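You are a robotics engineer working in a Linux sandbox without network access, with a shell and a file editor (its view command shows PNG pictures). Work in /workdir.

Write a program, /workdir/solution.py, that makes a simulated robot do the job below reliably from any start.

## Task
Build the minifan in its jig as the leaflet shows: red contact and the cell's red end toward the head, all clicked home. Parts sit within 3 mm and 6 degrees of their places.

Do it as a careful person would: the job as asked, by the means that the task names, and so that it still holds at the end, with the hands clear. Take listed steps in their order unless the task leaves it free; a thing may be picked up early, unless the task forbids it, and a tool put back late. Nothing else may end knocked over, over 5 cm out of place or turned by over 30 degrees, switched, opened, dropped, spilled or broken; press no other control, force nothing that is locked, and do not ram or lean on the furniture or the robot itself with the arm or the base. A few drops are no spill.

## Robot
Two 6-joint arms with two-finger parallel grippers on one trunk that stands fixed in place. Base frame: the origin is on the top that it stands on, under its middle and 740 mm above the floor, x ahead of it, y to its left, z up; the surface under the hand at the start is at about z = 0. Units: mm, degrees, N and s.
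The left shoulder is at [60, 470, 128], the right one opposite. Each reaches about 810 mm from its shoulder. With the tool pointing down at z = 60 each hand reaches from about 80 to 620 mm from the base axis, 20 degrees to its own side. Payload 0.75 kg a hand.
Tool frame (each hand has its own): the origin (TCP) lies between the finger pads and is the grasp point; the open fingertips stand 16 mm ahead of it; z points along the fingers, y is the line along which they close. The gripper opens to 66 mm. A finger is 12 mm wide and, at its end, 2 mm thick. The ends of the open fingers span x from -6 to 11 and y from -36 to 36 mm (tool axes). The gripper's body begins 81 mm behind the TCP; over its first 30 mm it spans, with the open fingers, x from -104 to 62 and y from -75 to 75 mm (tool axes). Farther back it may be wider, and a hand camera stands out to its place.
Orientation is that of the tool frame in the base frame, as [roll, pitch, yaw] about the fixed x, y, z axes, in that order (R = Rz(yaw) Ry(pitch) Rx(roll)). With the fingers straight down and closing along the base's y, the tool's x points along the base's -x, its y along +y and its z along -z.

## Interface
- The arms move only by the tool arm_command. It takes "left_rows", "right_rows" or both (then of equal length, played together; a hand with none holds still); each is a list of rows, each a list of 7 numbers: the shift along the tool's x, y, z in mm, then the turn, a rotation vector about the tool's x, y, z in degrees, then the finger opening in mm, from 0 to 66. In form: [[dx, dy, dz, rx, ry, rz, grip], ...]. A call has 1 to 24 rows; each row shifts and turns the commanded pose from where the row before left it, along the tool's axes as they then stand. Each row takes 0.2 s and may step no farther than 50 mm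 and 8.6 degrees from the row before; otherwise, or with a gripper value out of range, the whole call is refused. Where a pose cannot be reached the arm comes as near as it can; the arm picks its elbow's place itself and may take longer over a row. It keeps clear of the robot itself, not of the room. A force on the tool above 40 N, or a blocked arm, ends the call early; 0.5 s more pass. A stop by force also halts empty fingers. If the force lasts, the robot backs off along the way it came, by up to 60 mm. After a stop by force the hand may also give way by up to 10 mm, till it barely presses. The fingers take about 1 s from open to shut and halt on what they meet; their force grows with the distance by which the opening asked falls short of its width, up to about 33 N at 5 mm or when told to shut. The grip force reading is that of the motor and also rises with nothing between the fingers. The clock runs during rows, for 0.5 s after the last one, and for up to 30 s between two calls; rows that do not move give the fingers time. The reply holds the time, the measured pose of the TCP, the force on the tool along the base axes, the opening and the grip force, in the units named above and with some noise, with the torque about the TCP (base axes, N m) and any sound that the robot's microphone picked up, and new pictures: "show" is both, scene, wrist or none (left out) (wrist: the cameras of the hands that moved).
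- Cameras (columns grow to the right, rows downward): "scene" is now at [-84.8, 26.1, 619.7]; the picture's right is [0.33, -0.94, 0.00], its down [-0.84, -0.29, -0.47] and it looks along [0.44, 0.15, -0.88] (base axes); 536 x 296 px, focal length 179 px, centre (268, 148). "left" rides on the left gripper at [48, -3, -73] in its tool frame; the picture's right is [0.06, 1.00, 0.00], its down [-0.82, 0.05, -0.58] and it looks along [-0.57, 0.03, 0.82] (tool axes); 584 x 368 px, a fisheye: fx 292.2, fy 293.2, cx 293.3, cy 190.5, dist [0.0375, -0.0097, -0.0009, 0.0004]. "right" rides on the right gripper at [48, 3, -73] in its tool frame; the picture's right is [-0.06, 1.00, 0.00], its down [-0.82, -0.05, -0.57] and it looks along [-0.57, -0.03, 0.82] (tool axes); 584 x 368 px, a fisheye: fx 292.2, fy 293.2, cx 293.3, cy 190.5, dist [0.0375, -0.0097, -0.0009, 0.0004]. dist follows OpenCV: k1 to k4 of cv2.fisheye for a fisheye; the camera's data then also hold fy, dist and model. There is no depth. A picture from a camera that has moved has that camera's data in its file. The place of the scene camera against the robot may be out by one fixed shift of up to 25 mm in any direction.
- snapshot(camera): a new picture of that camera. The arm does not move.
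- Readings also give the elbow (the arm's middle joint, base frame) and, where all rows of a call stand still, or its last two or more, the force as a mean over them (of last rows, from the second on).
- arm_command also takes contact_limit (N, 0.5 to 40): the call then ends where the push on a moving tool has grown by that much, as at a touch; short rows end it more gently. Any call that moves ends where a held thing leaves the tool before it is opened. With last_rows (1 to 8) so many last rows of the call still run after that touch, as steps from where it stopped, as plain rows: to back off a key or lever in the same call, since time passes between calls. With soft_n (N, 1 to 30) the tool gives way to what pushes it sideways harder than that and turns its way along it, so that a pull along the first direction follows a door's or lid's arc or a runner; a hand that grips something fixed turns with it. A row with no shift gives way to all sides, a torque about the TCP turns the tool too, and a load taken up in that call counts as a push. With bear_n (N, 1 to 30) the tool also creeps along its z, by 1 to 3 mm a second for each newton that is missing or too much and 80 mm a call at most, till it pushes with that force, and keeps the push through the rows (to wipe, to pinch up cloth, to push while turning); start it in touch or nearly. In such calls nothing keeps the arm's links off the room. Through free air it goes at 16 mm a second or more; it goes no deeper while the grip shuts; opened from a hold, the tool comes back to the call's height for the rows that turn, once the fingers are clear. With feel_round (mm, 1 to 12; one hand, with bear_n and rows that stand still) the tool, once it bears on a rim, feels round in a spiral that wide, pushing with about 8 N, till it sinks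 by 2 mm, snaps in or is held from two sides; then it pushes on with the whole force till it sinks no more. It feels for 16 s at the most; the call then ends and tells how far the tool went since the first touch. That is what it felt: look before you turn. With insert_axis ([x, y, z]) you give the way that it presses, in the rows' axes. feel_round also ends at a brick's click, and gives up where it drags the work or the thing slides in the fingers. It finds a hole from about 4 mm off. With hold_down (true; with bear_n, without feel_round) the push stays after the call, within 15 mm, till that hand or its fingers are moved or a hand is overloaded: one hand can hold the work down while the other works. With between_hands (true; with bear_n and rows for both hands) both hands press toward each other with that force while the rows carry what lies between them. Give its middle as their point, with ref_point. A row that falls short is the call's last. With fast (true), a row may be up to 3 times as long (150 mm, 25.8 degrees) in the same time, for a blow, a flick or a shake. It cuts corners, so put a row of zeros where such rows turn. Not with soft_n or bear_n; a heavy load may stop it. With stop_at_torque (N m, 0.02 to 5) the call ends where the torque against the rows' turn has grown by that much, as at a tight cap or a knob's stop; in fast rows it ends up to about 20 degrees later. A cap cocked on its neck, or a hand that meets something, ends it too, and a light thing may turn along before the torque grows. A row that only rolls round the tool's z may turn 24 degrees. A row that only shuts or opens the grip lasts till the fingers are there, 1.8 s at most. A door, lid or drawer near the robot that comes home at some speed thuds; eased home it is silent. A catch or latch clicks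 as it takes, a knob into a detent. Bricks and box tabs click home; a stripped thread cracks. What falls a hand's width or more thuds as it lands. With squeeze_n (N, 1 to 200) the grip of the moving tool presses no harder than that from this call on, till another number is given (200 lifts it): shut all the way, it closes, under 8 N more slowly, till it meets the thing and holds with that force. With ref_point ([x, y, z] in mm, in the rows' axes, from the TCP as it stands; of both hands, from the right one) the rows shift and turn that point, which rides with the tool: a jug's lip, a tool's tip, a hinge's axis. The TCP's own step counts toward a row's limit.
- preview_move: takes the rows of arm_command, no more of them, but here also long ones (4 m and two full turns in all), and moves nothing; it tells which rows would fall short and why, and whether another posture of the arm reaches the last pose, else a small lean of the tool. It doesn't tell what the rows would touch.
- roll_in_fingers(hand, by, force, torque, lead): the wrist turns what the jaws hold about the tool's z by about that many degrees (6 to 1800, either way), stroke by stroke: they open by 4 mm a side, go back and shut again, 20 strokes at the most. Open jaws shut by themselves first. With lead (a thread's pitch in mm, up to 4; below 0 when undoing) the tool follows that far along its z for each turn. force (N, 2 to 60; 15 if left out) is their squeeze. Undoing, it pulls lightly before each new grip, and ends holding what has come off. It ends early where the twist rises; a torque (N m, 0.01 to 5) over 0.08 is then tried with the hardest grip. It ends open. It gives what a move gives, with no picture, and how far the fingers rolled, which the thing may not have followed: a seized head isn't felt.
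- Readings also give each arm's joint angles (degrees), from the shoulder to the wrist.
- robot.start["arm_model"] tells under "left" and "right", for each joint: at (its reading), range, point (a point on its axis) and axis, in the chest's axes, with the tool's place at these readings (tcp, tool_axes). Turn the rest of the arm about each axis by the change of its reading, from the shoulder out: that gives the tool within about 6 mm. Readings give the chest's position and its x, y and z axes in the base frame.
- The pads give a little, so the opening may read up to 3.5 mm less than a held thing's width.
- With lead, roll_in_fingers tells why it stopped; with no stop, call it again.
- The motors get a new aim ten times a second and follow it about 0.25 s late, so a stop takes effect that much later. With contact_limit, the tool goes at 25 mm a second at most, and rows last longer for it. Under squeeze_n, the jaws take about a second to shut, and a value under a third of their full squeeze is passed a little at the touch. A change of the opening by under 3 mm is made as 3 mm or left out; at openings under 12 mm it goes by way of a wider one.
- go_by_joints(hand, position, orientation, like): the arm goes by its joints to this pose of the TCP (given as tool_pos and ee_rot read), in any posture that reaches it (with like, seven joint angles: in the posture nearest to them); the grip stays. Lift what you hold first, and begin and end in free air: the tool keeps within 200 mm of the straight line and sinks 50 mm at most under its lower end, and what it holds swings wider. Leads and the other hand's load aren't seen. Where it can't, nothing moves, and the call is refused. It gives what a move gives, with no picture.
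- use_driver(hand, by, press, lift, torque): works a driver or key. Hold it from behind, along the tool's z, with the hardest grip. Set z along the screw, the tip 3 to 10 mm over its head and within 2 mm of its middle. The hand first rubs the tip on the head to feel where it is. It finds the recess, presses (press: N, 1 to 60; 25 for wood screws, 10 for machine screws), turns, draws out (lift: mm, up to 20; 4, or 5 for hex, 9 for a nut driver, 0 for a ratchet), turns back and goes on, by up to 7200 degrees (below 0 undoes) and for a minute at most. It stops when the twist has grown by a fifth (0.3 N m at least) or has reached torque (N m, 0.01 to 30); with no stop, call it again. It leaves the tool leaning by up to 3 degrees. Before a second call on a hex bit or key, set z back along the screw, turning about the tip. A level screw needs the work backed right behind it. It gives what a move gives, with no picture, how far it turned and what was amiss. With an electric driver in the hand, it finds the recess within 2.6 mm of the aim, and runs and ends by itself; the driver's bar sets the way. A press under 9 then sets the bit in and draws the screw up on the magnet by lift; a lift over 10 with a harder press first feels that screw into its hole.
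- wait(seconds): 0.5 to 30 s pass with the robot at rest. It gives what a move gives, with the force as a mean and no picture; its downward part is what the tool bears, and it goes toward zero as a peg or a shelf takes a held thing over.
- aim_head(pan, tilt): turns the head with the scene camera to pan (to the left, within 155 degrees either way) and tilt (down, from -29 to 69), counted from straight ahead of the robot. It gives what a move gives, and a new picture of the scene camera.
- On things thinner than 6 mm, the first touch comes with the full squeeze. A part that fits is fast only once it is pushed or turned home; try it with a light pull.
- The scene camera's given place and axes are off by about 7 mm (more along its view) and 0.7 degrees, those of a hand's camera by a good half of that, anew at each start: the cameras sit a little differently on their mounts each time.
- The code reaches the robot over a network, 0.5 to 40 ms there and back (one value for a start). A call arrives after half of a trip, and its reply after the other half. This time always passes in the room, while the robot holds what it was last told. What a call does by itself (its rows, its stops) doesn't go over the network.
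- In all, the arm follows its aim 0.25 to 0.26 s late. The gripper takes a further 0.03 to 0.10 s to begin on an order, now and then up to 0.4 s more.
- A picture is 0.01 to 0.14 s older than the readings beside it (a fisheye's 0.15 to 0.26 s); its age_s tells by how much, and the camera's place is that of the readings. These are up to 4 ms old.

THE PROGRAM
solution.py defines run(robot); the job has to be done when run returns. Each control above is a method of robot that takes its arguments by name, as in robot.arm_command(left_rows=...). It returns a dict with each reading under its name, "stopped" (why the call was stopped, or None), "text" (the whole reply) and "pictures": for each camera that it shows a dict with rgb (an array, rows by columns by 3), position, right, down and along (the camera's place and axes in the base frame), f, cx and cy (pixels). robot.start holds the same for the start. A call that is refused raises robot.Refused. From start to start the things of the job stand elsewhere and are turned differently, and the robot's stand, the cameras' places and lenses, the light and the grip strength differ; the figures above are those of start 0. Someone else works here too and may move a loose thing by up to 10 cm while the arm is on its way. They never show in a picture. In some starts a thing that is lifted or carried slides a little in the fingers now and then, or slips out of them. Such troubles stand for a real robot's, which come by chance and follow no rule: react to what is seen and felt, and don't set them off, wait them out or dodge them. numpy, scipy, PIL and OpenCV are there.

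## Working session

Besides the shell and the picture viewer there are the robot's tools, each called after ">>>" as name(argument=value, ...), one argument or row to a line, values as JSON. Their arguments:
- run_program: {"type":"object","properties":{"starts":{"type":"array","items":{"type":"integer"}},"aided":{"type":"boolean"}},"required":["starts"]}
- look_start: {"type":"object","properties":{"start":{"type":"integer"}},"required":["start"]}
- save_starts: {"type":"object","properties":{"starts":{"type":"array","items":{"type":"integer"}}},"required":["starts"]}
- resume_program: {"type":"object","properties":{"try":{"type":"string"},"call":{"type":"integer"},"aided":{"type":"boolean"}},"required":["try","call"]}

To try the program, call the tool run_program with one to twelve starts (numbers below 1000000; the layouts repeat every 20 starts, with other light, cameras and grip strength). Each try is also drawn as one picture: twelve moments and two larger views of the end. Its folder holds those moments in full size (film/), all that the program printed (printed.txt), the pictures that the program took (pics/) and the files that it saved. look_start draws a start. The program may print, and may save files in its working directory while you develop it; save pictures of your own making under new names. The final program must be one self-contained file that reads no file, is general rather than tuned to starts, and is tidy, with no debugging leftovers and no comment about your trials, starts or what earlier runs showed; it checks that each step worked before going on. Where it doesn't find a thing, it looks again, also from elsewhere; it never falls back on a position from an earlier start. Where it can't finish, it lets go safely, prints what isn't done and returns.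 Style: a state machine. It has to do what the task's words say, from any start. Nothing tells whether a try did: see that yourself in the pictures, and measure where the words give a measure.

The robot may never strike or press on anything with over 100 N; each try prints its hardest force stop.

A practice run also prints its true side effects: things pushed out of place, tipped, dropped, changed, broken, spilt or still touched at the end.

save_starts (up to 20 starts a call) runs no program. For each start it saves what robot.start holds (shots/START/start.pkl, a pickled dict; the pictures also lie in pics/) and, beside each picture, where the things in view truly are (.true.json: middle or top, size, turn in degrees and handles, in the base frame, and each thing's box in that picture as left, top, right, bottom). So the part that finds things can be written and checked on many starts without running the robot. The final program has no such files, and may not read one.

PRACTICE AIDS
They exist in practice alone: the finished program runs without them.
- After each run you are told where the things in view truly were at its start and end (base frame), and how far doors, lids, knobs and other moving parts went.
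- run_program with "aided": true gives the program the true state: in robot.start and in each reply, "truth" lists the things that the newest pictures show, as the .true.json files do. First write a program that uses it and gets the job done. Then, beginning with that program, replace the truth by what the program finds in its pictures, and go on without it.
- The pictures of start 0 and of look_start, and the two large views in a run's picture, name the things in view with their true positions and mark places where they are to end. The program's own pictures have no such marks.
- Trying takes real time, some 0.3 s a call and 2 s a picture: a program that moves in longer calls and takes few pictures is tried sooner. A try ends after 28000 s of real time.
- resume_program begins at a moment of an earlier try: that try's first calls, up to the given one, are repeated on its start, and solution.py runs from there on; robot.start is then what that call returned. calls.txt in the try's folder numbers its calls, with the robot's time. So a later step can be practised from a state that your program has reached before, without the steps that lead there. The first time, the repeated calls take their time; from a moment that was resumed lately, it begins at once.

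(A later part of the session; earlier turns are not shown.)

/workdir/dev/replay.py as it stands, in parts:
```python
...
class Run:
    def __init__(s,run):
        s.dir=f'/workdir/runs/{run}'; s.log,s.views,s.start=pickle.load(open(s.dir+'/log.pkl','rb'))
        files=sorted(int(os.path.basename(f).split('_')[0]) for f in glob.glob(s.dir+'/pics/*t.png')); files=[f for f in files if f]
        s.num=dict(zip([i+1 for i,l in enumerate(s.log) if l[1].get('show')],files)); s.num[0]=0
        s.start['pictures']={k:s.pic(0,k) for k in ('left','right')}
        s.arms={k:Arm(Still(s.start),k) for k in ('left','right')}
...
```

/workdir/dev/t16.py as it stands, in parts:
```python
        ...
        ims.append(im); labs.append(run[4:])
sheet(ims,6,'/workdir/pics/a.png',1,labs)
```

>>> run_program(
  starts=[200,201,202,203,204,205,206,207,208,209,210,211],
)

```text
start 200: the program ran to its end; ended at 758 s after 619 calls; force stops 0; side effects: none; picture: runs/028_start200/film.png
truly, at the start (base frame, mm): small motor middle [360.0, 195.0, 34.0], turned -90.0 degrees; circuit board middle [275.0, 195.0, 29.0], turned -90.0 degrees; red contact plate middle [330.0, -50.0, 30.0], turned -90.0 degrees; black contact plate middle [330.0, -130.0, 30.0], turned -90.0 degrees; battery cell middle [445.0, -230.0, 30.0], turned -90.0 degrees; strap eye middle [310.0, -220.0, 28.0], turned -90.0 degrees; motor clamp middle [350.0, 275.0, 29.0], turned -90.0 degrees; fan rotor middle [463.0, 228.0, 29.0], turned -90.0 degrees; fan grille middle [453.0, 365.0, 40.0], turned -90.0 degrees; grille centre cap middle [335.0, 360.0, 27.0], turned -90.0 degrees; push button middle [270.0, 275.0, 27.0], turned -90.0 degrees; switch cover middle [470.0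, -45.0, 31.0], turned -90.0 degrees; battery lid middle [447.0, -137.0, 31.0], turned -90.0 degrees; minifan shell middle [384.0, 75.0, 29.0], turned -90.0 degrees; minifan jig board middle [375.0, 75.0, 14.0], turned -90.0 degrees; minifan leaflet middle [646.0, 78.0, 133.0], turned -90.0 degrees
truly, at the end (base frame, mm): circuit board middle [379.0, 75.0, 34.0], turned -89.0 degrees; red contact plate middle [357.0, 75.0, 32.0], turned -90.0 degrees; black contact plate middle [286.0, 75.0, 32.0], turned -90.0 degrees; battery cell middle [323.0, 76.0, 32.0], turned -90.0 degrees; strap eye middle [266.0, 76.0, 30.0], turned -90.0 degrees; motor clamp middle [446.0, 75.0, 31.0], turned -90.0 degrees; fan rotor middle [446.0, 73.0, 48.0], turned -90.0 degrees; fan grille middle [446.0, 75.0, 50.0], turned -90.0 degrees; grille centre cap middle [446.0, 75.0, 65.0], turned -89.0 degrees; push button middle [379.0, 75.0, 43.0], turned -90.0 degrees; switch cover middle [378.0, 75.0, 35.0], turned -91.0 degrees; battery lid middle [316.0, 75.0, 35.0], turned -90.0 degrees; folded yellow t-shirt middle [315.0, -472.0, 31.0], turned -89.0 degrees; folded yellow t-shirt middle [325.0, -468.0, 10.0], turned -91.0 degrees; minifan shell middle [383.0, 75.0, 29.0], turned -90.0 degrees; minifan jig board middle [375.0, 75.0, 14.0], turned -90.0 degrees
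Setback: the rotor is not where it was.
The minifan is built.

start 201: the program ran to its end; ended at 693 s after 583 calls; force stops 0; side effects: none; picture: runs/028_start201/film.png
truly, at the start (base frame, mm): small motor middle [360.0, 195.0, 34.0], turned -90.0 degrees; circuit board middle [275.0, 195.0, 29.0], turned -90.0 degrees; red contact plate middle [330.0, -50.0, 30.0], turned -90.0 degrees; black contact plate middle [330.0, -130.0, 30.0], turned -90.0 degrees; battery cell middle [445.0, -230.0, 30.0], turned -90.0 degrees; strap eye middle [310.0, -220.0, 28.0], turned -90.0 degrees; motor clamp middle [350.0, 275.0, 29.0], turned -90.0 degrees; fan rotor middle [463.0, 228.0, 29.0], turned -90.0 degrees; fan grille middle [453.0, 365.0, 40.0], turned -90.0 degrees; grille centre cap middle [335.0, 360.0, 27.0], turned -90.0 degrees; push button middle [270.0, 275.0, 27.0], turned -90.0 degrees; switch cover middle [470.0, -45.0, 31.0], turned -90.0 degrees; battery lid middle [447.0, -137.0, 31.0], turned -90.0 degrees; minifan shell middle [384.0, 75.0, 29.0], turned -90.0 degrees; minifan jig board middle [375.0, 75.0, 14.0], turned -90.0 degrees; minifan leaflet middle [640.0, 57.0, 133.0], turned -90.0 degrees
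truly, at the end (base frame, mm): circuit board middle [378.0, 75.0, 34.0], turned -91.0 degrees; red contact plate middle [357.0, 75.0, 32.0], turned -90.0 degrees; black contact plate middle [286.0, 75.0, 32.0], turned -90.0 degrees; battery cell middle [321.0, 75.0, 33.0], turned -89.0 degrees; strap eye middle [266.0, 75.0, 30.0], turned -89.0 degrees; motor clamp middle [446.0, 75.0, 31.0], turned -90.0 degrees; fan rotor middle [447.0, 73.0, 48.0], turned -90.0 degrees; fan grille middle [446.0, 75.0, 50.0], turned -89.0 degrees; grille centre cap middle [446.0, 75.0, 65.0], turned -90.0 degrees; push button middle [378.0, 75.0, 43.0], turned -91.0 degrees; switch cover middle [378.0, 75.0, 35.0], turned -90.0 degrees; battery lid middle [315.0, 75.0, 35.0], turned -90.0 degrees; folded yellow t-shirt middle [315.0, -472.0, 31.0], turned -89.0 degrees; folded yellow t-shirt middle [325.0, -468.0, 10.0], turned -91.0 degrees; minifan shell middle [383.0, 75.0, 29.0], turned -90.0 degrees; minifan jig board middle [375.0, 75.0, 14.0], turned -90.0 degrees
The minifan is built.

start 202: the program ran to its end; ended at 594 s after 509 calls; force stops 0; side effects: none; picture: runs/028_start202/film.png
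truly, at the start (base frame, mm): small motor middle [360.0, 145.0, 34.0], turned -90.0 degrees; circuit board middle [275.0, 145.0, 29.0], turned -90.0 degrees; red contact plate middle [330.0, -100.0, 30.0], turned -90.0 degrees; black contact plate middle [330.0, -180.0, 30.0], turned -90.0 degrees; battery cell middle [445.0, -280.0, 30.0], turned -90.0 degrees; strap eye middle [310.0, -270.0, 28.0], turned -90.0 degrees; motor clamp middle [350.0, 225.0, 29.0], turned -90.0 degrees; fan rotor middle [463.0, 178.0, 29.0], turned -90.0 degrees; fan grille middle [453.0, 315.0, 40.0], turned -90.0 degrees; grille centre cap middle [335.0, 310.0, 27.0], turned -90.0 degrees; push button middle [270.0, 225.0, 27.0], turned -90.0 degrees; switch cover middle [470.0, -95.0, 31.0], turned -90.0 degrees; battery lid middle [447.0, -187.0, 31.0], turned -90.0 degrees; minifan shell middle [384.0, 25.0, 29.0], turned -90.0 degrees; minifan jig board middle [375.0, 25.0, 14.0], turned -90.0 degrees; minifan leaflet middle [640.0, 25.0, 133.0], turned -90.0 degrees
truly, at the end (base frame, mm): circuit board middle [379.0, 25.0, 34.0], turned -91.0 degrees; red contact plate middle [357.0, 25.0, 32.0], turned -90.0 degrees; black contact plate middle [286.0, 25.0, 32.0], turned -90.0 degrees; battery cell middle [322.0, 24.0, 33.0], turned -90.0 degrees; strap eye middle [266.0, 24.0, 30.0], turned -90.0 degrees; motor clamp middle [446.0, 25.0, 31.0], turned -91.0 degrees; fan rotor middle [447.0, 23.0, 48.0], turned -90.0 degrees; fan grille middle [446.0, 25.0, 50.0], turned -90.0 degrees; grille centre cap middle [446.0, 25.0, 65.0], turned -90.0 degrees; push button middle [379.0, 25.0, 43.0], turned -91.0 degrees; switch cover middle [378.0, 25.0, 35.0], turned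 -90.0 degrees; battery lid middle [316.0, 25.0, 35.0], turned -90.0 degrees; folded yellow t-shirt middle [315.0, -522.0, 31.0], turned -89.0 degrees; folded yellow t-shirt middle [325.0, -518.0, 10.0], turned -91.0 degrees
Setback: the strap eye is not between the fingers.
The minifan is built.

start 203: the program ran to its end; ended at 655 s after 538 calls; force stops 0; side effects: none; picture: runs/028_start203/film.png
truly, at the start (base frame, mm): small motor middle [360.0, 195.0, 34.0], turned -90.0 degrees; circuit board middle [275.0, 195.0, 29.0], turned -90.0 degrees; red contact plate middle [330.0, -50.0, 30.0], turned -90.0 degrees; black contact plate middle [330.0, -130.0, 30.0], turned -90.0 degrees; battery cell middle [445.0, -230.0, 30.0], turned -90.0 degrees; strap eye middle [310.0, -220.0, 28.0], turned -90.0 degrees; motor clamp middle [350.0, 275.0, 29.0], turned -90.0 degrees; fan rotor middle [463.0, 228.0, 29.0], turned -90.0 degrees; fan grille middle [453.0, 365.0, 40.0], turned -90.0 degrees; grille centre cap middle [335.0, 360.0, 27.0], turned -90.0 degrees; push button middle [270.0, 275.0, 27.0], turned -90.0 degrees; switch cover middle [470.0, -45.0, 31.0], turned -90.0 degrees; battery lid middle [447.0, -137.0, 31.0], turned -90.0 degrees; minifan shell middle [384.0, 75.0, 29.0], turned -90.0 degrees; minifan jig board middle [375.0, 75.0, 14.0], turned -90.0 degrees; minifan leaflet middle [640.0, 75.0, 133.0], turned -90.0 degrees
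truly, at the end (base frame, mm): circuit board middle [379.0, 74.0, 34.0], turned -89.0 degrees; red contact plate middle [358.0, 75.0, 32.0], turned -90.0 degrees; black contact plate middle [287.0, 75.0, 32.0], turned -90.0 degrees; battery cell middle [322.0, 75.0, 33.0], turned -90.0 degrees; strap eye middle [267.0, 74.0, 30.0], turned -90.0 degrees; motor clamp middle [447.0, 75.0, 31.0], turned -90.0 degrees; fan rotor middle [447.0, 72.0, 48.0], turned -90.0 degrees; fan grille middle [447.0, 75.0, 50.0], turned -90.0 degrees; grille centre cap middle [447.0, 75.0, 65.0], turned -89.0 degrees; push button middle [379.0, 74.0, 43.0], turned -90.0 degrees; switch cover middle [379.0, 75.0, 35.0], turned -90.0 degrees; battery lid middle [316.0, 75.0, 35.0], turned -90.0 degrees; folded yellow t-shirt middle [315.0, -472.0, 31.0], turned -89.0 degrees; folded yellow t-shirt middle [325.0, -468.0, 10.0], turned -91.0 degrees; minifan shell middle [384.0, 75.0, 29.0], turned -90.0 degrees; minifan jig board middle [375.0, 75.0, 14.0], turned -90.0 degrees
Setback: the battery lid does not go in.
The minifan is built.

start 204: the program ran to its end; ended at 655 s after 578 calls; force stops 0; side effects: none; picture: runs/028_start204/film.png
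truly, at the start (base frame, mm): small motor middle [360.0, 145.0, 34.0], turned -90.0 degrees; circuit board middle [275.0, 145.0, 29.0], turned -90.0 degrees; red contact plate middle [330.0, -100.0, 30.0], turned -90.0 degrees; black contact plate middle [330.0, -180.0, 30.0], turned -90.0 degrees; battery cell middle [445.0, -280.0, 30.0], turned -90.0 degrees; strap eye middle [310.0, -270.0, 28.0], turned -90.0 degrees; motor clamp middle [350.0, 225.0, 29.0], turned -90.0 degrees; fan rotor middle [463.0, 178.0, 29.0], turned -90.0 degrees; fan grille middle [453.0, 315.0, 40.0], turned -90.0 degrees; grille centre cap middle [335.0, 310.0, 27.0], turned -90.0 degrees; push button middle [270.0, 225.0, 27.0], turned -90.0 degrees; switch cover middle [470.0, -95.0, 31.0], turned -90.0 degrees; battery lid middle [447.0, -187.0, 31.0], turned -90.0 degrees; minifan shell middle [384.0, 25.0, 29.0], turned -90.0 degrees; minifan jig board middle [375.0, 25.0, 14.0], turned -90.0 degrees; minifan leaflet middle [640.0, 25.0, 133.0], turned -90.0 degrees
truly, at the end (base frame, mm): red contact plate middle [358.0, 26.0, 32.0], turned -90.0 degrees; black contact plate middle [287.0, 25.0, 32.0], turned -90.0 degrees; battery cell middle [323.0, 25.0, 33.0], turned -90.0 degrees; strap eye middle [267.0, 25.0, 30.0], turned -90.0 degrees; motor clamp middle [447.0, 26.0, 31.0], turned -90.0 degrees; fan rotor middle [447.0, 23.0, 48.0], turned -90.0 degrees; fan grille middle [447.0, 26.0, 50.0], turned -90.0 degrees; grille centre cap middle [447.0, 26.0, 65.0], turned -89.0 degrees; push button middle [379.0, 26.0, 43.0], turned -90.0 degrees; switch cover middle [379.0, 26.0, 35.0], turned -90.0 degrees; battery lid middle [317.0, 25.0, 35.0], turned -90.0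 degrees; folded yellow t-shirt middle [315.0, -522.0, 31.0], turned -89.0 degrees; folded yellow t-shirt middle [325.0, -518.0, 10.0], turned -91.0 degrees
Setback: the motor clamp is not between the fingers.
Setback: the circuit board does not go in.
Setback: the circuit board does not go in.
Setback: the black contact is not where it was.
The minifan is built.

start 205: the program ran to its end; ended at 689 s after 572 calls; force stops 0; side effects: none; picture: runs/028_start205/film.png
truly, at the start (base frame, mm): small motor middle [360.0, 195.0, 34.0], turned -90.0 degrees; circuit board middle [275.0, 195.0, 29.0], turned -90.0 degrees; red contact plate middle [330.0, -50.0, 30.0], turned -90.0 degrees; black contact plate middle [330.0, -130.0, 30.0], turned -90.0 degrees; battery cell middle [445.0, -230.0, 30.0], turned -90.0 degrees; strap eye middle [310.0, -220.0, 28.0], turned -90.0 degrees; motor clamp middle [350.0, 275.0, 29.0], turned -90.0 degrees; fan rotor middle [463.0, 228.0, 29.0], turned -90.0 degrees; fan grille middle [453.0, 365.0, 40.0], turned -90.0 degrees; grille centre cap middle [335.0, 360.0, 27.0], turned -90.0 degrees; push button middle [270.0, 275.0, 27.0], turned -90.0 degrees; switch cover middle [470.0, -45.0, 31.0], turned -90.0 degrees; battery lid middle [447.0, -137.0, 31.0], turned -90.0 degrees; minifan shell middle [384.0, 75.0, 29.0], turned -90.0 degrees; minifan jig board middle [375.0, 75.0, 14.0], turned -90.0 degrees; minifan leaflet middle [640.0, 75.0, 133.0], turned -90.0 degrees
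truly, at the end (base frame, mm): circuit board middle [378.0, 75.0, 34.0], turned -90.0 degrees; red contact plate middle [357.0, 75.0, 32.0], turned -90.0 degrees; black contact plate middle [286.0, 75.0, 32.0], turned -90.0 degrees; battery cell middle [322.0, 75.0, 32.0], turned -90.0 degrees; strap eye middle [266.0, 75.0, 30.0], turned -90.0 degrees; motor clamp middle [446.0, 75.0, 31.0], turned -90.0 degrees; fan rotor middle [447.0, 72.0, 48.0], turned -90.0 degrees; fan grille middle [446.0, 75.0, 50.0], turned -90.0 degrees; grille centre cap middle [446.0, 75.0, 65.0], turned -90.0 degrees; push button middle [378.0, 75.0, 43.0], turned -90.0 degrees; switch cover middle [378.0, 75.0, 35.0], turned -90.0 degrees; battery lid middle [315.0, 75.0, 35.0], turned -90.0 degrees; folded yellow t-shirt middle [315.0, -472.0, 31.0], turned -89.0 degrees; folded yellow t-shirt middle [325.0, -468.0, 10.0], turned -91.0 degrees; minifan shell middle [383.0, 75.0, 29.0], turned -90.0 degrees; minifan jig board middle [375.0, 75.0, 14.0], turned -90.0 degrees
Setback: the rotor does not go in.
Setback: the cell lies otherwise than it seemed.
The minifan is built.

start 206: the program ran to its end; ended at 531 s after 473 calls; force stops 0; side effects: none; picture: runs/028_start206/film.png
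truly, at the start (base frame, mm): small motor middle [360.0, 145.0, 34.0], turned -90.0 degrees; circuit board middle [275.0, 145.0, 29.0], turned -90.0 degrees; red contact plate middle [330.0, -100.0, 30.0], turned -90.0 degrees; black contact plate middle [330.0, -180.0, 30.0], turned -90.0 degrees; battery cell middle [445.0, -280.0, 30.0], turned -90.0 degrees; strap eye middle [310.0, -270.0, 28.0], turned -90.0 degrees; motor clamp middle [350.0, 225.0, 29.0], turned -90.0 degrees; fan rotor middle [463.0, 178.0, 29.0], turned -90.0 degrees; fan grille middle [453.0, 315.0, 40.0], turned -90.0 degrees; grille centre cap middle [335.0, 310.0, 27.0], turned -90.0 degrees; push button middle [270.0, 225.0, 27.0], turned -90.0 degrees; switch cover middle [470.0, -95.0, 31.0], turned -90.0 degrees; battery lid middle [447.0, -187.0, 31.0], turned -90.0 degrees; minifan shell middle [384.0, 25.0, 29.0], turned -90.0 degrees; minifan jig board middle [375.0, 25.0, 14.0], turned -90.0 degrees; minifan leaflet middle [640.0, 25.0, 133.0], turned -90.0 degrees
truly, at the end (base frame, mm): circuit board middle [379.0, 26.0, 34.0], turned -90.0 degrees; red contact plate middle [358.0, 26.0, 32.0], turned -90.0 degrees; battery cell middle [323.0, 26.0, 33.0], turned -90.0 degrees; strap eye middle [267.0, 25.0, 30.0], turned -90.0 degrees; motor clamp middle [447.0, 25.0, 31.0], turned -90.0 degrees; fan rotor middle [448.0, 23.0, 48.0], turned -90.0 degrees; fan grille middle [447.0, 25.0, 50.0], turned -89.0 degrees; grille centre cap middle [447.0, 25.0, 65.0], turned -90.0 degrees; push button middle [379.0, 26.0, 43.0], turned -90.0 degrees; switch cover middle [379.0, 25.0, 35.0], turned -90.0 degrees; battery lid middle [316.0, 25.0, 35.0], turned -90.0 degrees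; folded yellow t-shirt middle [315.0, -522.0, 31.0], turned -89.0 degrees; folded yellow t-shirt middle [325.0, -518.0, 10.0], turned -91.0 degrees
The minifan is built.

start 207: the program ran to its end; ended at 693 s after 571 calls; force stops 0; side effects: none; picture: runs/028_start207/film.png
truly, at the start (base frame, mm): small motor middle [360.0, 195.0, 34.0], turned -90.0 degrees; circuit board middle [275.0, 195.0, 29.0], turned -90.0 degrees; red contact plate middle [330.0, -50.0, 30.0], turned -90.0 degrees; black contact plate middle [330.0, -130.0, 30.0], turned -90.0 degrees; battery cell middle [445.0, -230.0, 30.0], turned -90.0 degrees; strap eye middle [310.0, -220.0, 28.0], turned -90.0 degrees; motor clamp middle [350.0, 275.0, 29.0], turned -90.0 degrees; fan rotor middle [463.0, 228.0, 29.0], turned -90.0 degrees; fan grille middle [453.0, 365.0, 40.0], turned -90.0 degrees; grille centre cap middle [335.0, 360.0, 27.0], turned -90.0 degrees; push button middle [270.0, 275.0, 27.0], turned -90.0 degrees; switch cover middle [470.0, -45.0, 31.0], turned -90.0 degrees; battery lid middle [447.0, -137.0, 31.0], turned -90.0 degrees; minifan shell middle [384.0, 75.0, 29.0], turned -90.0 degrees; minifan jig board middle [375.0, 75.0, 14.0], turned -90.0 degrees; minifan leaflet middle [640.0, 75.0, 133.0], turned -90.0 degrees
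truly, at the end (base frame, mm): red contact plate middle [357.0, 75.0, 32.0], turned -90.0 degrees; black contact plate middle [286.0, 75.0, 32.0], turned -90.0 degrees; battery cell middle [322.0, 74.0, 32.0], turned -90.0 degrees; strap eye middle [266.0, 75.0, 30.0], turned -90.0 degrees; motor clamp middle [446.0, 75.0, 31.0], turned -90.0 degrees; fan rotor middle [446.0, 73.0, 48.0], turned -90.0 degrees; fan grille middle [446.0, 75.0, 50.0], turned -90.0 degrees; grille centre cap middle [446.0, 75.0, 65.0], turned -90.0 degrees; push button middle [378.0, 75.0, 43.0], turned -91.0 degrees; switch cover middle [378.0, 75.0, 35.0], turned -90.0 degrees; battery lid middle [315.0, 75.0, 35.0], turned -90.0 degrees; folded yellow t-shirt middle [315.0, -472.0, 31.0], turned -89.0 degrees; folded yellow t-shirt middle [325.0, -468.0, 10.0], turned -91.0 degrees; minifan shell middle [383.0, 75.0, 29.0], turned -90.0 degrees; minifan jig board middle [375.0, 75.0, 14.0], turned -90.0 degrees; yellow t-shirt middle [610.0, -466.0, 28.0], its own corners (two of the hem, then the upper outer ends) [[547.0, -448.0, 2.0], [576.0, -535.0, 2.0], [606.0, -562.0, 1.0], [566.0, -384.0, 1.0]], the middle of its top edge [710.0, -487.0, 2.0], 20% lying open
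The minifan is built.

start 208: the program ran to its end; ended at 800 s after 659 calls; force stops 0; side effects: none; picture: runs/028_start208/film.png
truly, at the start (base frame, mm): small motor middle [360.0, 195.0, 34.0], turned -90.0 degrees; circuit board middle [275.0, 195.0, 29.0], turned -90.0 degrees; red contact plate middle [330.0, -50.0, 30.0], turned -90.0 degrees; black contact plate middle [330.0, -130.0, 30.0], turned -90.0 degrees; battery cell middle [445.0, -230.0, 30.0], turned -90.0 degrees; strap eye middle [310.0, -220.0, 28.0], turned -90.0 degrees; motor clamp middle [350.0, 275.0, 29.0], turned -90.0 degrees; fan rotor middle [463.0, 228.0, 29.0], turned -90.0 degrees; fan grille middle [453.0, 365.0, 40.0], turned -90.0 degrees; grille centre cap middle [335.0, 360.0, 27.0], turned -90.0 degrees; push button middle [270.0, 275.0, 27.0], turned -90.0 degrees; switch cover middle [470.0, -45.0, 31.0], turned -90.0 degrees; battery lid middle [447.0, -137.0, 31.0], turned -90.0 degrees; minifan shell middle [384.0, 75.0, 29.0], turned -90.0 degrees; minifan jig board middle [375.0, 75.0, 14.0], turned -90.0 degrees; minifan leaflet middle [640.0, 75.0, 133.0], turned -90.0 degrees
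truly, at the end (base frame, mm): circuit board middle [379.0, 74.0, 34.0], turned -89.0 degrees; red contact plate middle [357.0, 75.0, 32.0], turned -90.0 degrees; black contact plate middle [287.0, 75.0, 32.0], turned -90.0 degrees; battery cell middle [323.0, 74.0, 33.0], turned -90.0 degrees; strap eye middle [266.0, 75.0, 30.0], turned -90.0 degrees; motor clamp middle [447.0, 75.0, 31.0], turned -89.0 degrees; fan rotor middle [447.0, 72.0, 48.0], turned -90.0 degrees; fan grille middle [447.0, 75.0, 50.0], turned -90.0 degrees; grille centre cap middle [447.0, 75.0, 65.0], turned -90.0 degrees; push button middle [379.0, 74.0, 43.0], turned -90.0 degrees; switch cover middle [379.0, 75.0, 35.0], turned -90.0 degrees; battery lid middle [316.0, 75.0, 35.0], turned -90.0 degrees; folded yellow t-shirt middle [315.0, -472.0, 31.0], turned -89.0 degrees; folded yellow t-shirt middle [325.0, -468.0, 10.0], turned -91.0 degrees; minifan shell middle [384.0, 75.0, 29.0], turned -90.0 degrees; minifan jig board middle [375.0, 75.0, 14.0], turned -90.0 degrees
Setback: the switch cover is not where it was.
Setback: the red contact does not go in.
Setback: the battery lid does not go in.
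The minifan is built.

start 209: the program ran to its end; ended at 595 s after 460 calls; force stops 0; side effects: none; picture: runs/028_start209/film.png
truly, at the start (base frame, mm): small motor middle [360.0, 195.0, 34.0], turned -90.0 degrees; circuit board middle [275.0, 195.0, 29.0], turned -90.0 degrees; red contact plate middle [330.0, -50.0, 30.0], turned -90.0 degrees; black contact plate middle [330.0, -130.0, 30.0], turned -90.0 degrees; battery cell middle [445.0, -230.0, 30.0], turned -90.0 degrees; strap eye middle [310.0, -220.0, 28.0], turned -90.0 degrees; motor clamp middle [350.0, 275.0, 29.0], turned -90.0 degrees; fan rotor middle [463.0, 228.0, 29.0], turned -90.0 degrees; fan grille middle [453.0, 365.0, 40.0], turned -90.0 degrees; grille centre cap middle [335.0, 360.0, 27.0], turned -90.0 degrees; push button middle [270.0, 275.0, 27.0], turned -90.0 degrees; switch cover middle [470.0, -45.0, 31.0], turned -90.0 degrees; battery lid middle [447.0, -137.0, 31.0], turned -90.0 degrees; minifan shell middle [384.0, 75.0, 29.0], turned -90.0 degrees; minifan jig board middle [375.0, 75.0, 14.0], turned -90.0 degrees; minifan leaflet middle [640.0, 75.0, 133.0], turned -90.0 degrees
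truly, at the end (base frame, mm): circuit board middle [379.0, 75.0, 34.0], turned -90.0 degrees; red contact plate middle [357.0, 75.0, 32.0], turned -90.0 degrees; black contact plate middle [287.0, 75.0, 32.0], turned -90.0 degrees; strap eye middle [266.0, 74.0, 30.0], turned -90.0 degrees; motor clamp middle [447.0, 75.0, 31.0], turned -90.0 degrees; fan rotor middle [447.0, 73.0, 48.0], turned -90.0 degrees; fan grille middle [447.0, 75.0, 50.0], turned -90.0 degrees; grille centre cap middle [447.0, 75.0, 65.0], turned -90.0 degrees; push button middle [379.0, 75.0, 43.0], turned -91.0 degrees; switch cover middle [379.0, 75.0, 35.0], turned -90.0 degrees; battery lid middle [316.0, 75.0, 35.0], turned -90.0 degrees; folded yellow t-shirt middle [315.0, -472.0, 31.0], turned -89.0 degrees; folded yellow t-shirt middle [325.0, -468.0, 10.0], turned -91.0 degrees; minifan shell middle [384.0, 75.0, 29.0], turned -90.0 degrees; minifan jig board middle [375.0, 75.0, 14.0], turned -90.0 degrees; yellow t-shirt middle [610.0, -466.0, 28.0], its own corners (two of the hem, then the upper outer ends) [[547.0, -448.0, 2.0], [576.0, -535.0, 2.0], [606.0, -562.0, 1.0], [566.0, -383.0, 1.0]], the middle of its top edge [710.0, -487.0, 2.0], 20% lying open
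Setback: the switch cover is not between the fingers.
Setback: the cell lies otherwise than it seemed.
Setback: the strap eye does not go in.
The minifan is built.

start 210: the program ran to its end; ended at 679 s after 559 calls; force stops 0; side effects: none; picture: runs/028_start210/film.png
truly, at the start (base frame, mm): small motor middle [360.0, 195.0, 34.0], turned -90.0 degrees; circuit board middle [275.0, 195.0, 29.0], turned -90.0 degrees; red contact plate middle [330.0, -50.0, 30.0], turned -90.0 degrees; black contact plate middle [330.0, -130.0, 30.0], turned -90.0 degrees; battery cell middle [445.0, -230.0, 30.0], turned -90.0 degrees; strap eye middle [310.0, -220.0, 28.0], turned -90.0 degrees; motor clamp middle [350.0, 275.0, 29.0], turned -90.0 degrees; fan rotor middle [463.0, 228.0, 29.0], turned -90.0 degrees; fan grille middle [453.0, 365.0, 40.0], turned -90.0 degrees; grille centre cap middle [335.0, 360.0, 27.0], turned -90.0 degrees; push button middle [270.0, 275.0, 27.0], turned -90.0 degrees; switch cover middle [470.0, -45.0, 31.0], turned -90.0 degrees; battery lid middle [447.0, -137.0, 31.0], turned -90.0 degrees; minifan shell middle [384.0, 75.0, 29.0], turned -90.0 degrees; minifan jig board middle [375.0, 75.0, 14.0], turned -90.0 degrees; minifan leaflet middle [640.0, 75.0, 133.0], turned -90.0 degrees
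truly, at the end (base frame, mm): circuit board middle [379.0, 75.0, 34.0], turned -89.0 degrees; red contact plate middle [358.0, 75.0, 32.0], turned -90.0 degrees; black contact plate middle [287.0, 75.0, 32.0], turned -90.0 degrees; battery cell middle [323.0, 76.0, 33.0], turned -90.0 degrees; strap eye middle [267.0, 75.0, 30.0], turned -90.0 degrees; motor clamp middle [447.0, 76.0, 31.0], turned -90.0 degrees; fan rotor middle [448.0, 74.0, 48.0], turned -89.0 degrees; fan grille middle [447.0, 76.0, 50.0], turned -90.0 degrees; grille centre cap middle [447.0, 76.0, 65.0], turned -90.0 degrees; push button middle [379.0, 75.0, 43.0], turned -90.0 degrees; switch cover middle [379.0, 75.0, 35.0], turned -90.0 degrees; battery lid middle [316.0, 75.0, 35.0], turned -90.0 degrees; folded yellow t-shirt middle [315.0, -472.0, 31.0], turned -89.0 degrees; folded yellow t-shirt middle [325.0, -468.0, 10.0], turned -91.0 degrees; minifan shell middle [384.0, 76.0, 29.0], turned -90.0 degrees; minifan jig board middle [375.0, 75.0, 14.0], turned -90.0 degrees
Setback: the strap eye does not go in.
The minifan is built.

start 211: the program ran to its end; ended at 710 s after 568 calls; force stops 0; side effects: none; picture: runs/028_start211/film.png
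truly, at the start (base frame, mm): small motor middle [360.0, 195.0, 34.0], turned -90.0 degrees; circuit board middle [275.0, 195.0, 29.0], turned -90.0 degrees; red contact plate middle [330.0, -50.0, 30.0], turned -90.0 degrees; black contact plate middle [330.0, -130.0, 30.0], turned -90.0 degrees; battery cell middle [445.0, -230.0, 30.0], turned -90.0 degrees; strap eye middle [310.0, -220.0, 28.0], turned -90.0 degrees; motor clamp middle [350.0, 275.0, 29.0], turned -90.0 degrees; fan rotor middle [463.0, 228.0, 29.0], turned -90.0 degrees; fan grille middle [453.0, 365.0, 40.0], turned -90.0 degrees; grille centre cap middle [335.0, 360.0, 27.0], turned -90.0 degrees; push button middle [270.0, 275.0, 27.0], turned -90.0 degrees; switch cover middle [470.0, -45.0, 31.0], turned -90.0 degrees; battery lid middle [447.0, -137.0, 31.0], turned -90.0 degrees; minifan shell middle [384.0, 75.0, 29.0], turned -90.0 degrees; minifan jig board middle [375.0, 75.0, 14.0], turned -90.0 degrees; minifan leaflet middle [640.0, 75.0, 133.0], turned -90.0 degrees
truly, at the end (base frame, mm): circuit board middle [379.0, 75.0, 34.0], turned -90.0 degrees; red contact plate middle [357.0, 75.0, 32.0], turned -90.0 degrees; black contact plate middle [287.0, 75.0, 32.0], turned -90.0 degrees; battery cell middle [323.0, 75.0, 32.0], turned -90.0 degrees; strap eye middle [266.0, 75.0, 30.0], turned -90.0 degrees; motor clamp middle [447.0, 75.0, 31.0], turned -90.0 degrees; fan rotor middle [447.0, 72.0, 48.0], turned -90.0 degrees; fan grille middle [447.0, 75.0, 50.0], turned -90.0 degrees; grille centre cap middle [447.0, 75.0, 65.0], turned -106.0 degrees; push button middle [379.0, 75.0, 43.0], turned -90.0 degrees; switch cover middle [379.0, 75.0, 35.0], turned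 -90.0 degrees; battery lid middle [316.0, 75.0, 35.0], turned -90.0 degrees; folded yellow t-shirt middle [315.0, -472.0, 31.0], turned -89.0 degrees; folded yellow t-shirt middle [325.0, -468.0, 10.0], turned -91.0 degrees; minifan shell middle [384.0, 75.0, 29.0], turned -90.0 degrees; minifan jig board middle [375.0, 75.0, 14.0], turned -90.0 degrees
Setback: the switch cover is not where it was.
Setback: the cell lies otherwise than it seemed.
The minifan is built.
```

```bash
cd /workdir; ls runs/028_start209 runs/028_start209/pics | head -12; ls runs/028_start209/pics/*.png | tail -16; head -3 runs/028_start209/calls.txt; tail -3 runs/028_start209/calls.txt
```

```text
runs/028_start209:
calls.txt
film
film.png
pics
printed.txt
solution.py

runs/028_start209/pics:
000_left.json
000_left.png
000_right.json
runs/028_start209/pics/396_right.png
runs/028_start209/pics/420_right.png
runs/028_start209/pics/423_right.png
runs/028_start209/pics/426_right.png
runs/028_start209/pics/428_right.png
runs/028_start209/pics/435_right.png
runs/028_start209/pics/437_right.png
runs/028_start209/pics/448_right.png
runs/028_start209/pics/449_right.png
runs/028_start209/pics/464_right.png
runs/028_start209/pics/467_right.png
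runs/028_start209/pics/469_right.png
runs/028_start209/pics/471_right.png
runs/028_start209/pics/478_right.png
runs/028_start209/pics/485_right.png
runs/028_start209/pics/502_right.png
1 1.4 s arm_command
2 4.4 s arm_command
3 6.8 s arm_command
458 586.0 s arm_command
459 591.4 s arm_command
460 595.1 s arm_command
```

View /workdir/runs/028_start209/film.png

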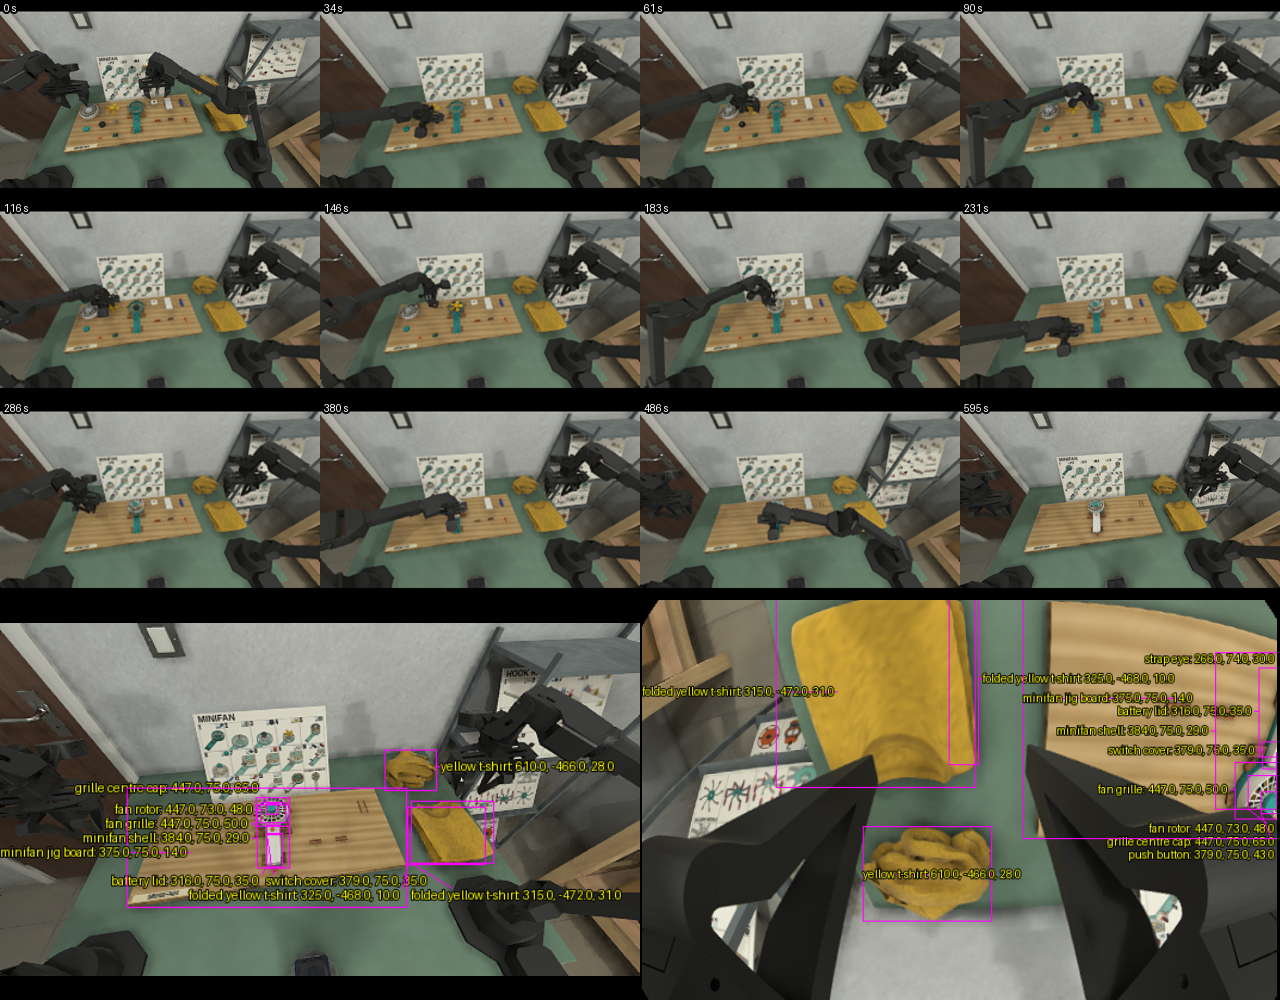

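```bash
cd /workdir/dev; cat > prelid.py <<'E'
# prelid.py RUNPREFIX: last picture of each try in which the seated cell is large
import sys,glob,cv2,numpy as np
tiles=[]
for d in sorted(glob.glob(f'/workdir/runs/{sys.argv[1]}_*')):
    fs=sorted(glob.glob(d+'/pics/*t.png'),key=lambda f:int(f.split('/')[-1].split('_')[0]))[::-1]
    for f in fs:
        im=cv2.imread(f); b,g,r=[np.log(im[...,k].astype(float)+16) for k in range(3)]
        m=((b-g)>0.25)&((b-r)>0.45); m[:,:200]=0; m[:,400:]=0
        if m.sum()>2200:
            ys,xs=np.nonzero(m); cx=int(np.median(xs)); cy=int(np.clip(np.median(ys)-10,130,238))
            t=im[cy-130:cy+130,cx-75:cx+75]; t=cv2.resize(t,None,fx=1.45,fy=1.45,interpolation=cv2.INTER_CUBIC)
            cv2.putText(t,d.split('start')[1]+' #'+f.split('/')[-1][:3],(3,14),0,0.5,(0,255,255),1); tiles.append(t); break
while len(tiles)%6: tiles.append(0*tiles[0])
cv2.imwrite('/workdir/pics/a.png',np.vstack([np.hstack(tiles[i:i+6]) for i in range(0,len(tiles),6)]))
E
python3 prelid.py 028
```

```text
(no output)
```

View /workdir/pics/a.png

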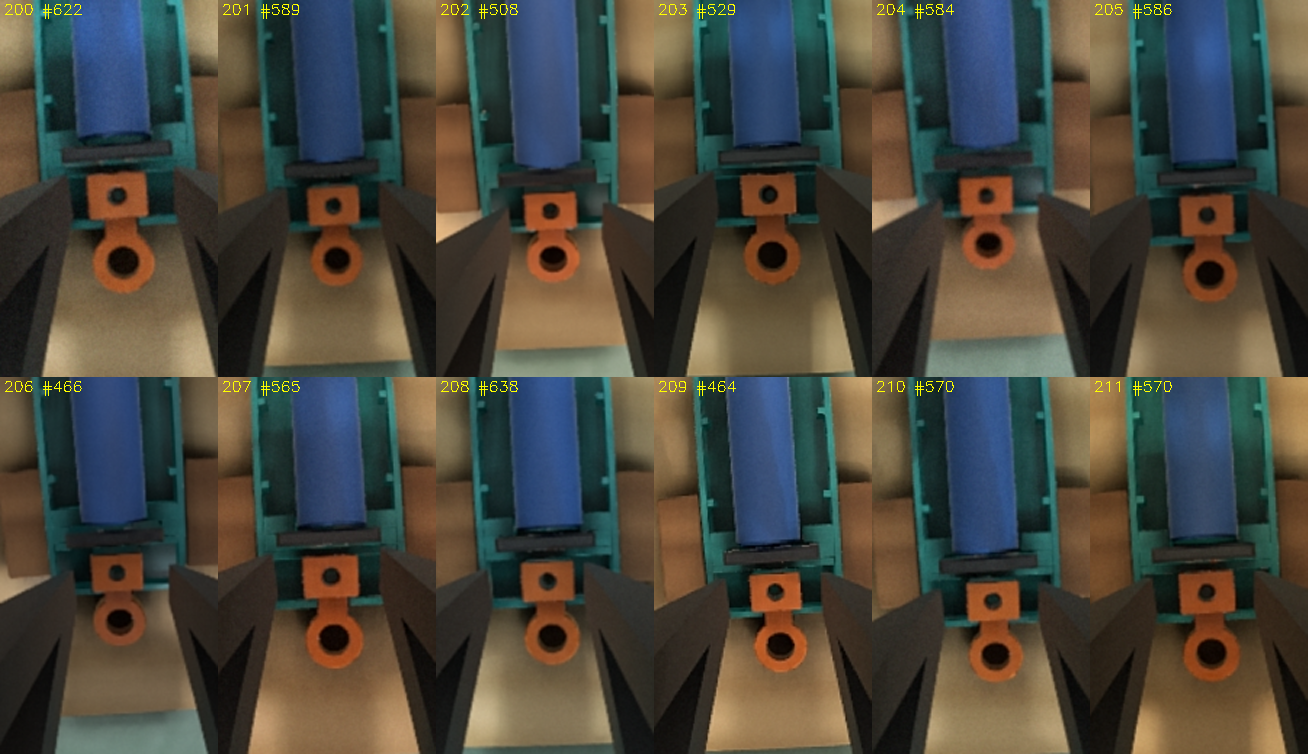

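```bash
cd /workdir/dev; python3 - <<'E'
import glob,cv2,numpy as np
fs=sorted(glob.glob('/workdir/runs/028_start202/pics/*t.png'),key=lambda f:int(f.split('/')[-1].split('_')[0]))
sel=fs[-19:-7]
T=[]
for f in sel:
    im=cv2.resize(cv2.imread(f)[40:340,130:460],None,fx=.65,fy=.65,interpolation=cv2.INTER_AREA); cv2.putText(im,f.split('/')[-1][:3],(3,14),0,0.5,(0,255,255),1); T.append(im)
cv2.imwrite('/workdir/pics/a.png',np.vstack([np.hstack(T[i:i+6]) for i in range(0,12,6)]))
E
```

```text
(no output)
```

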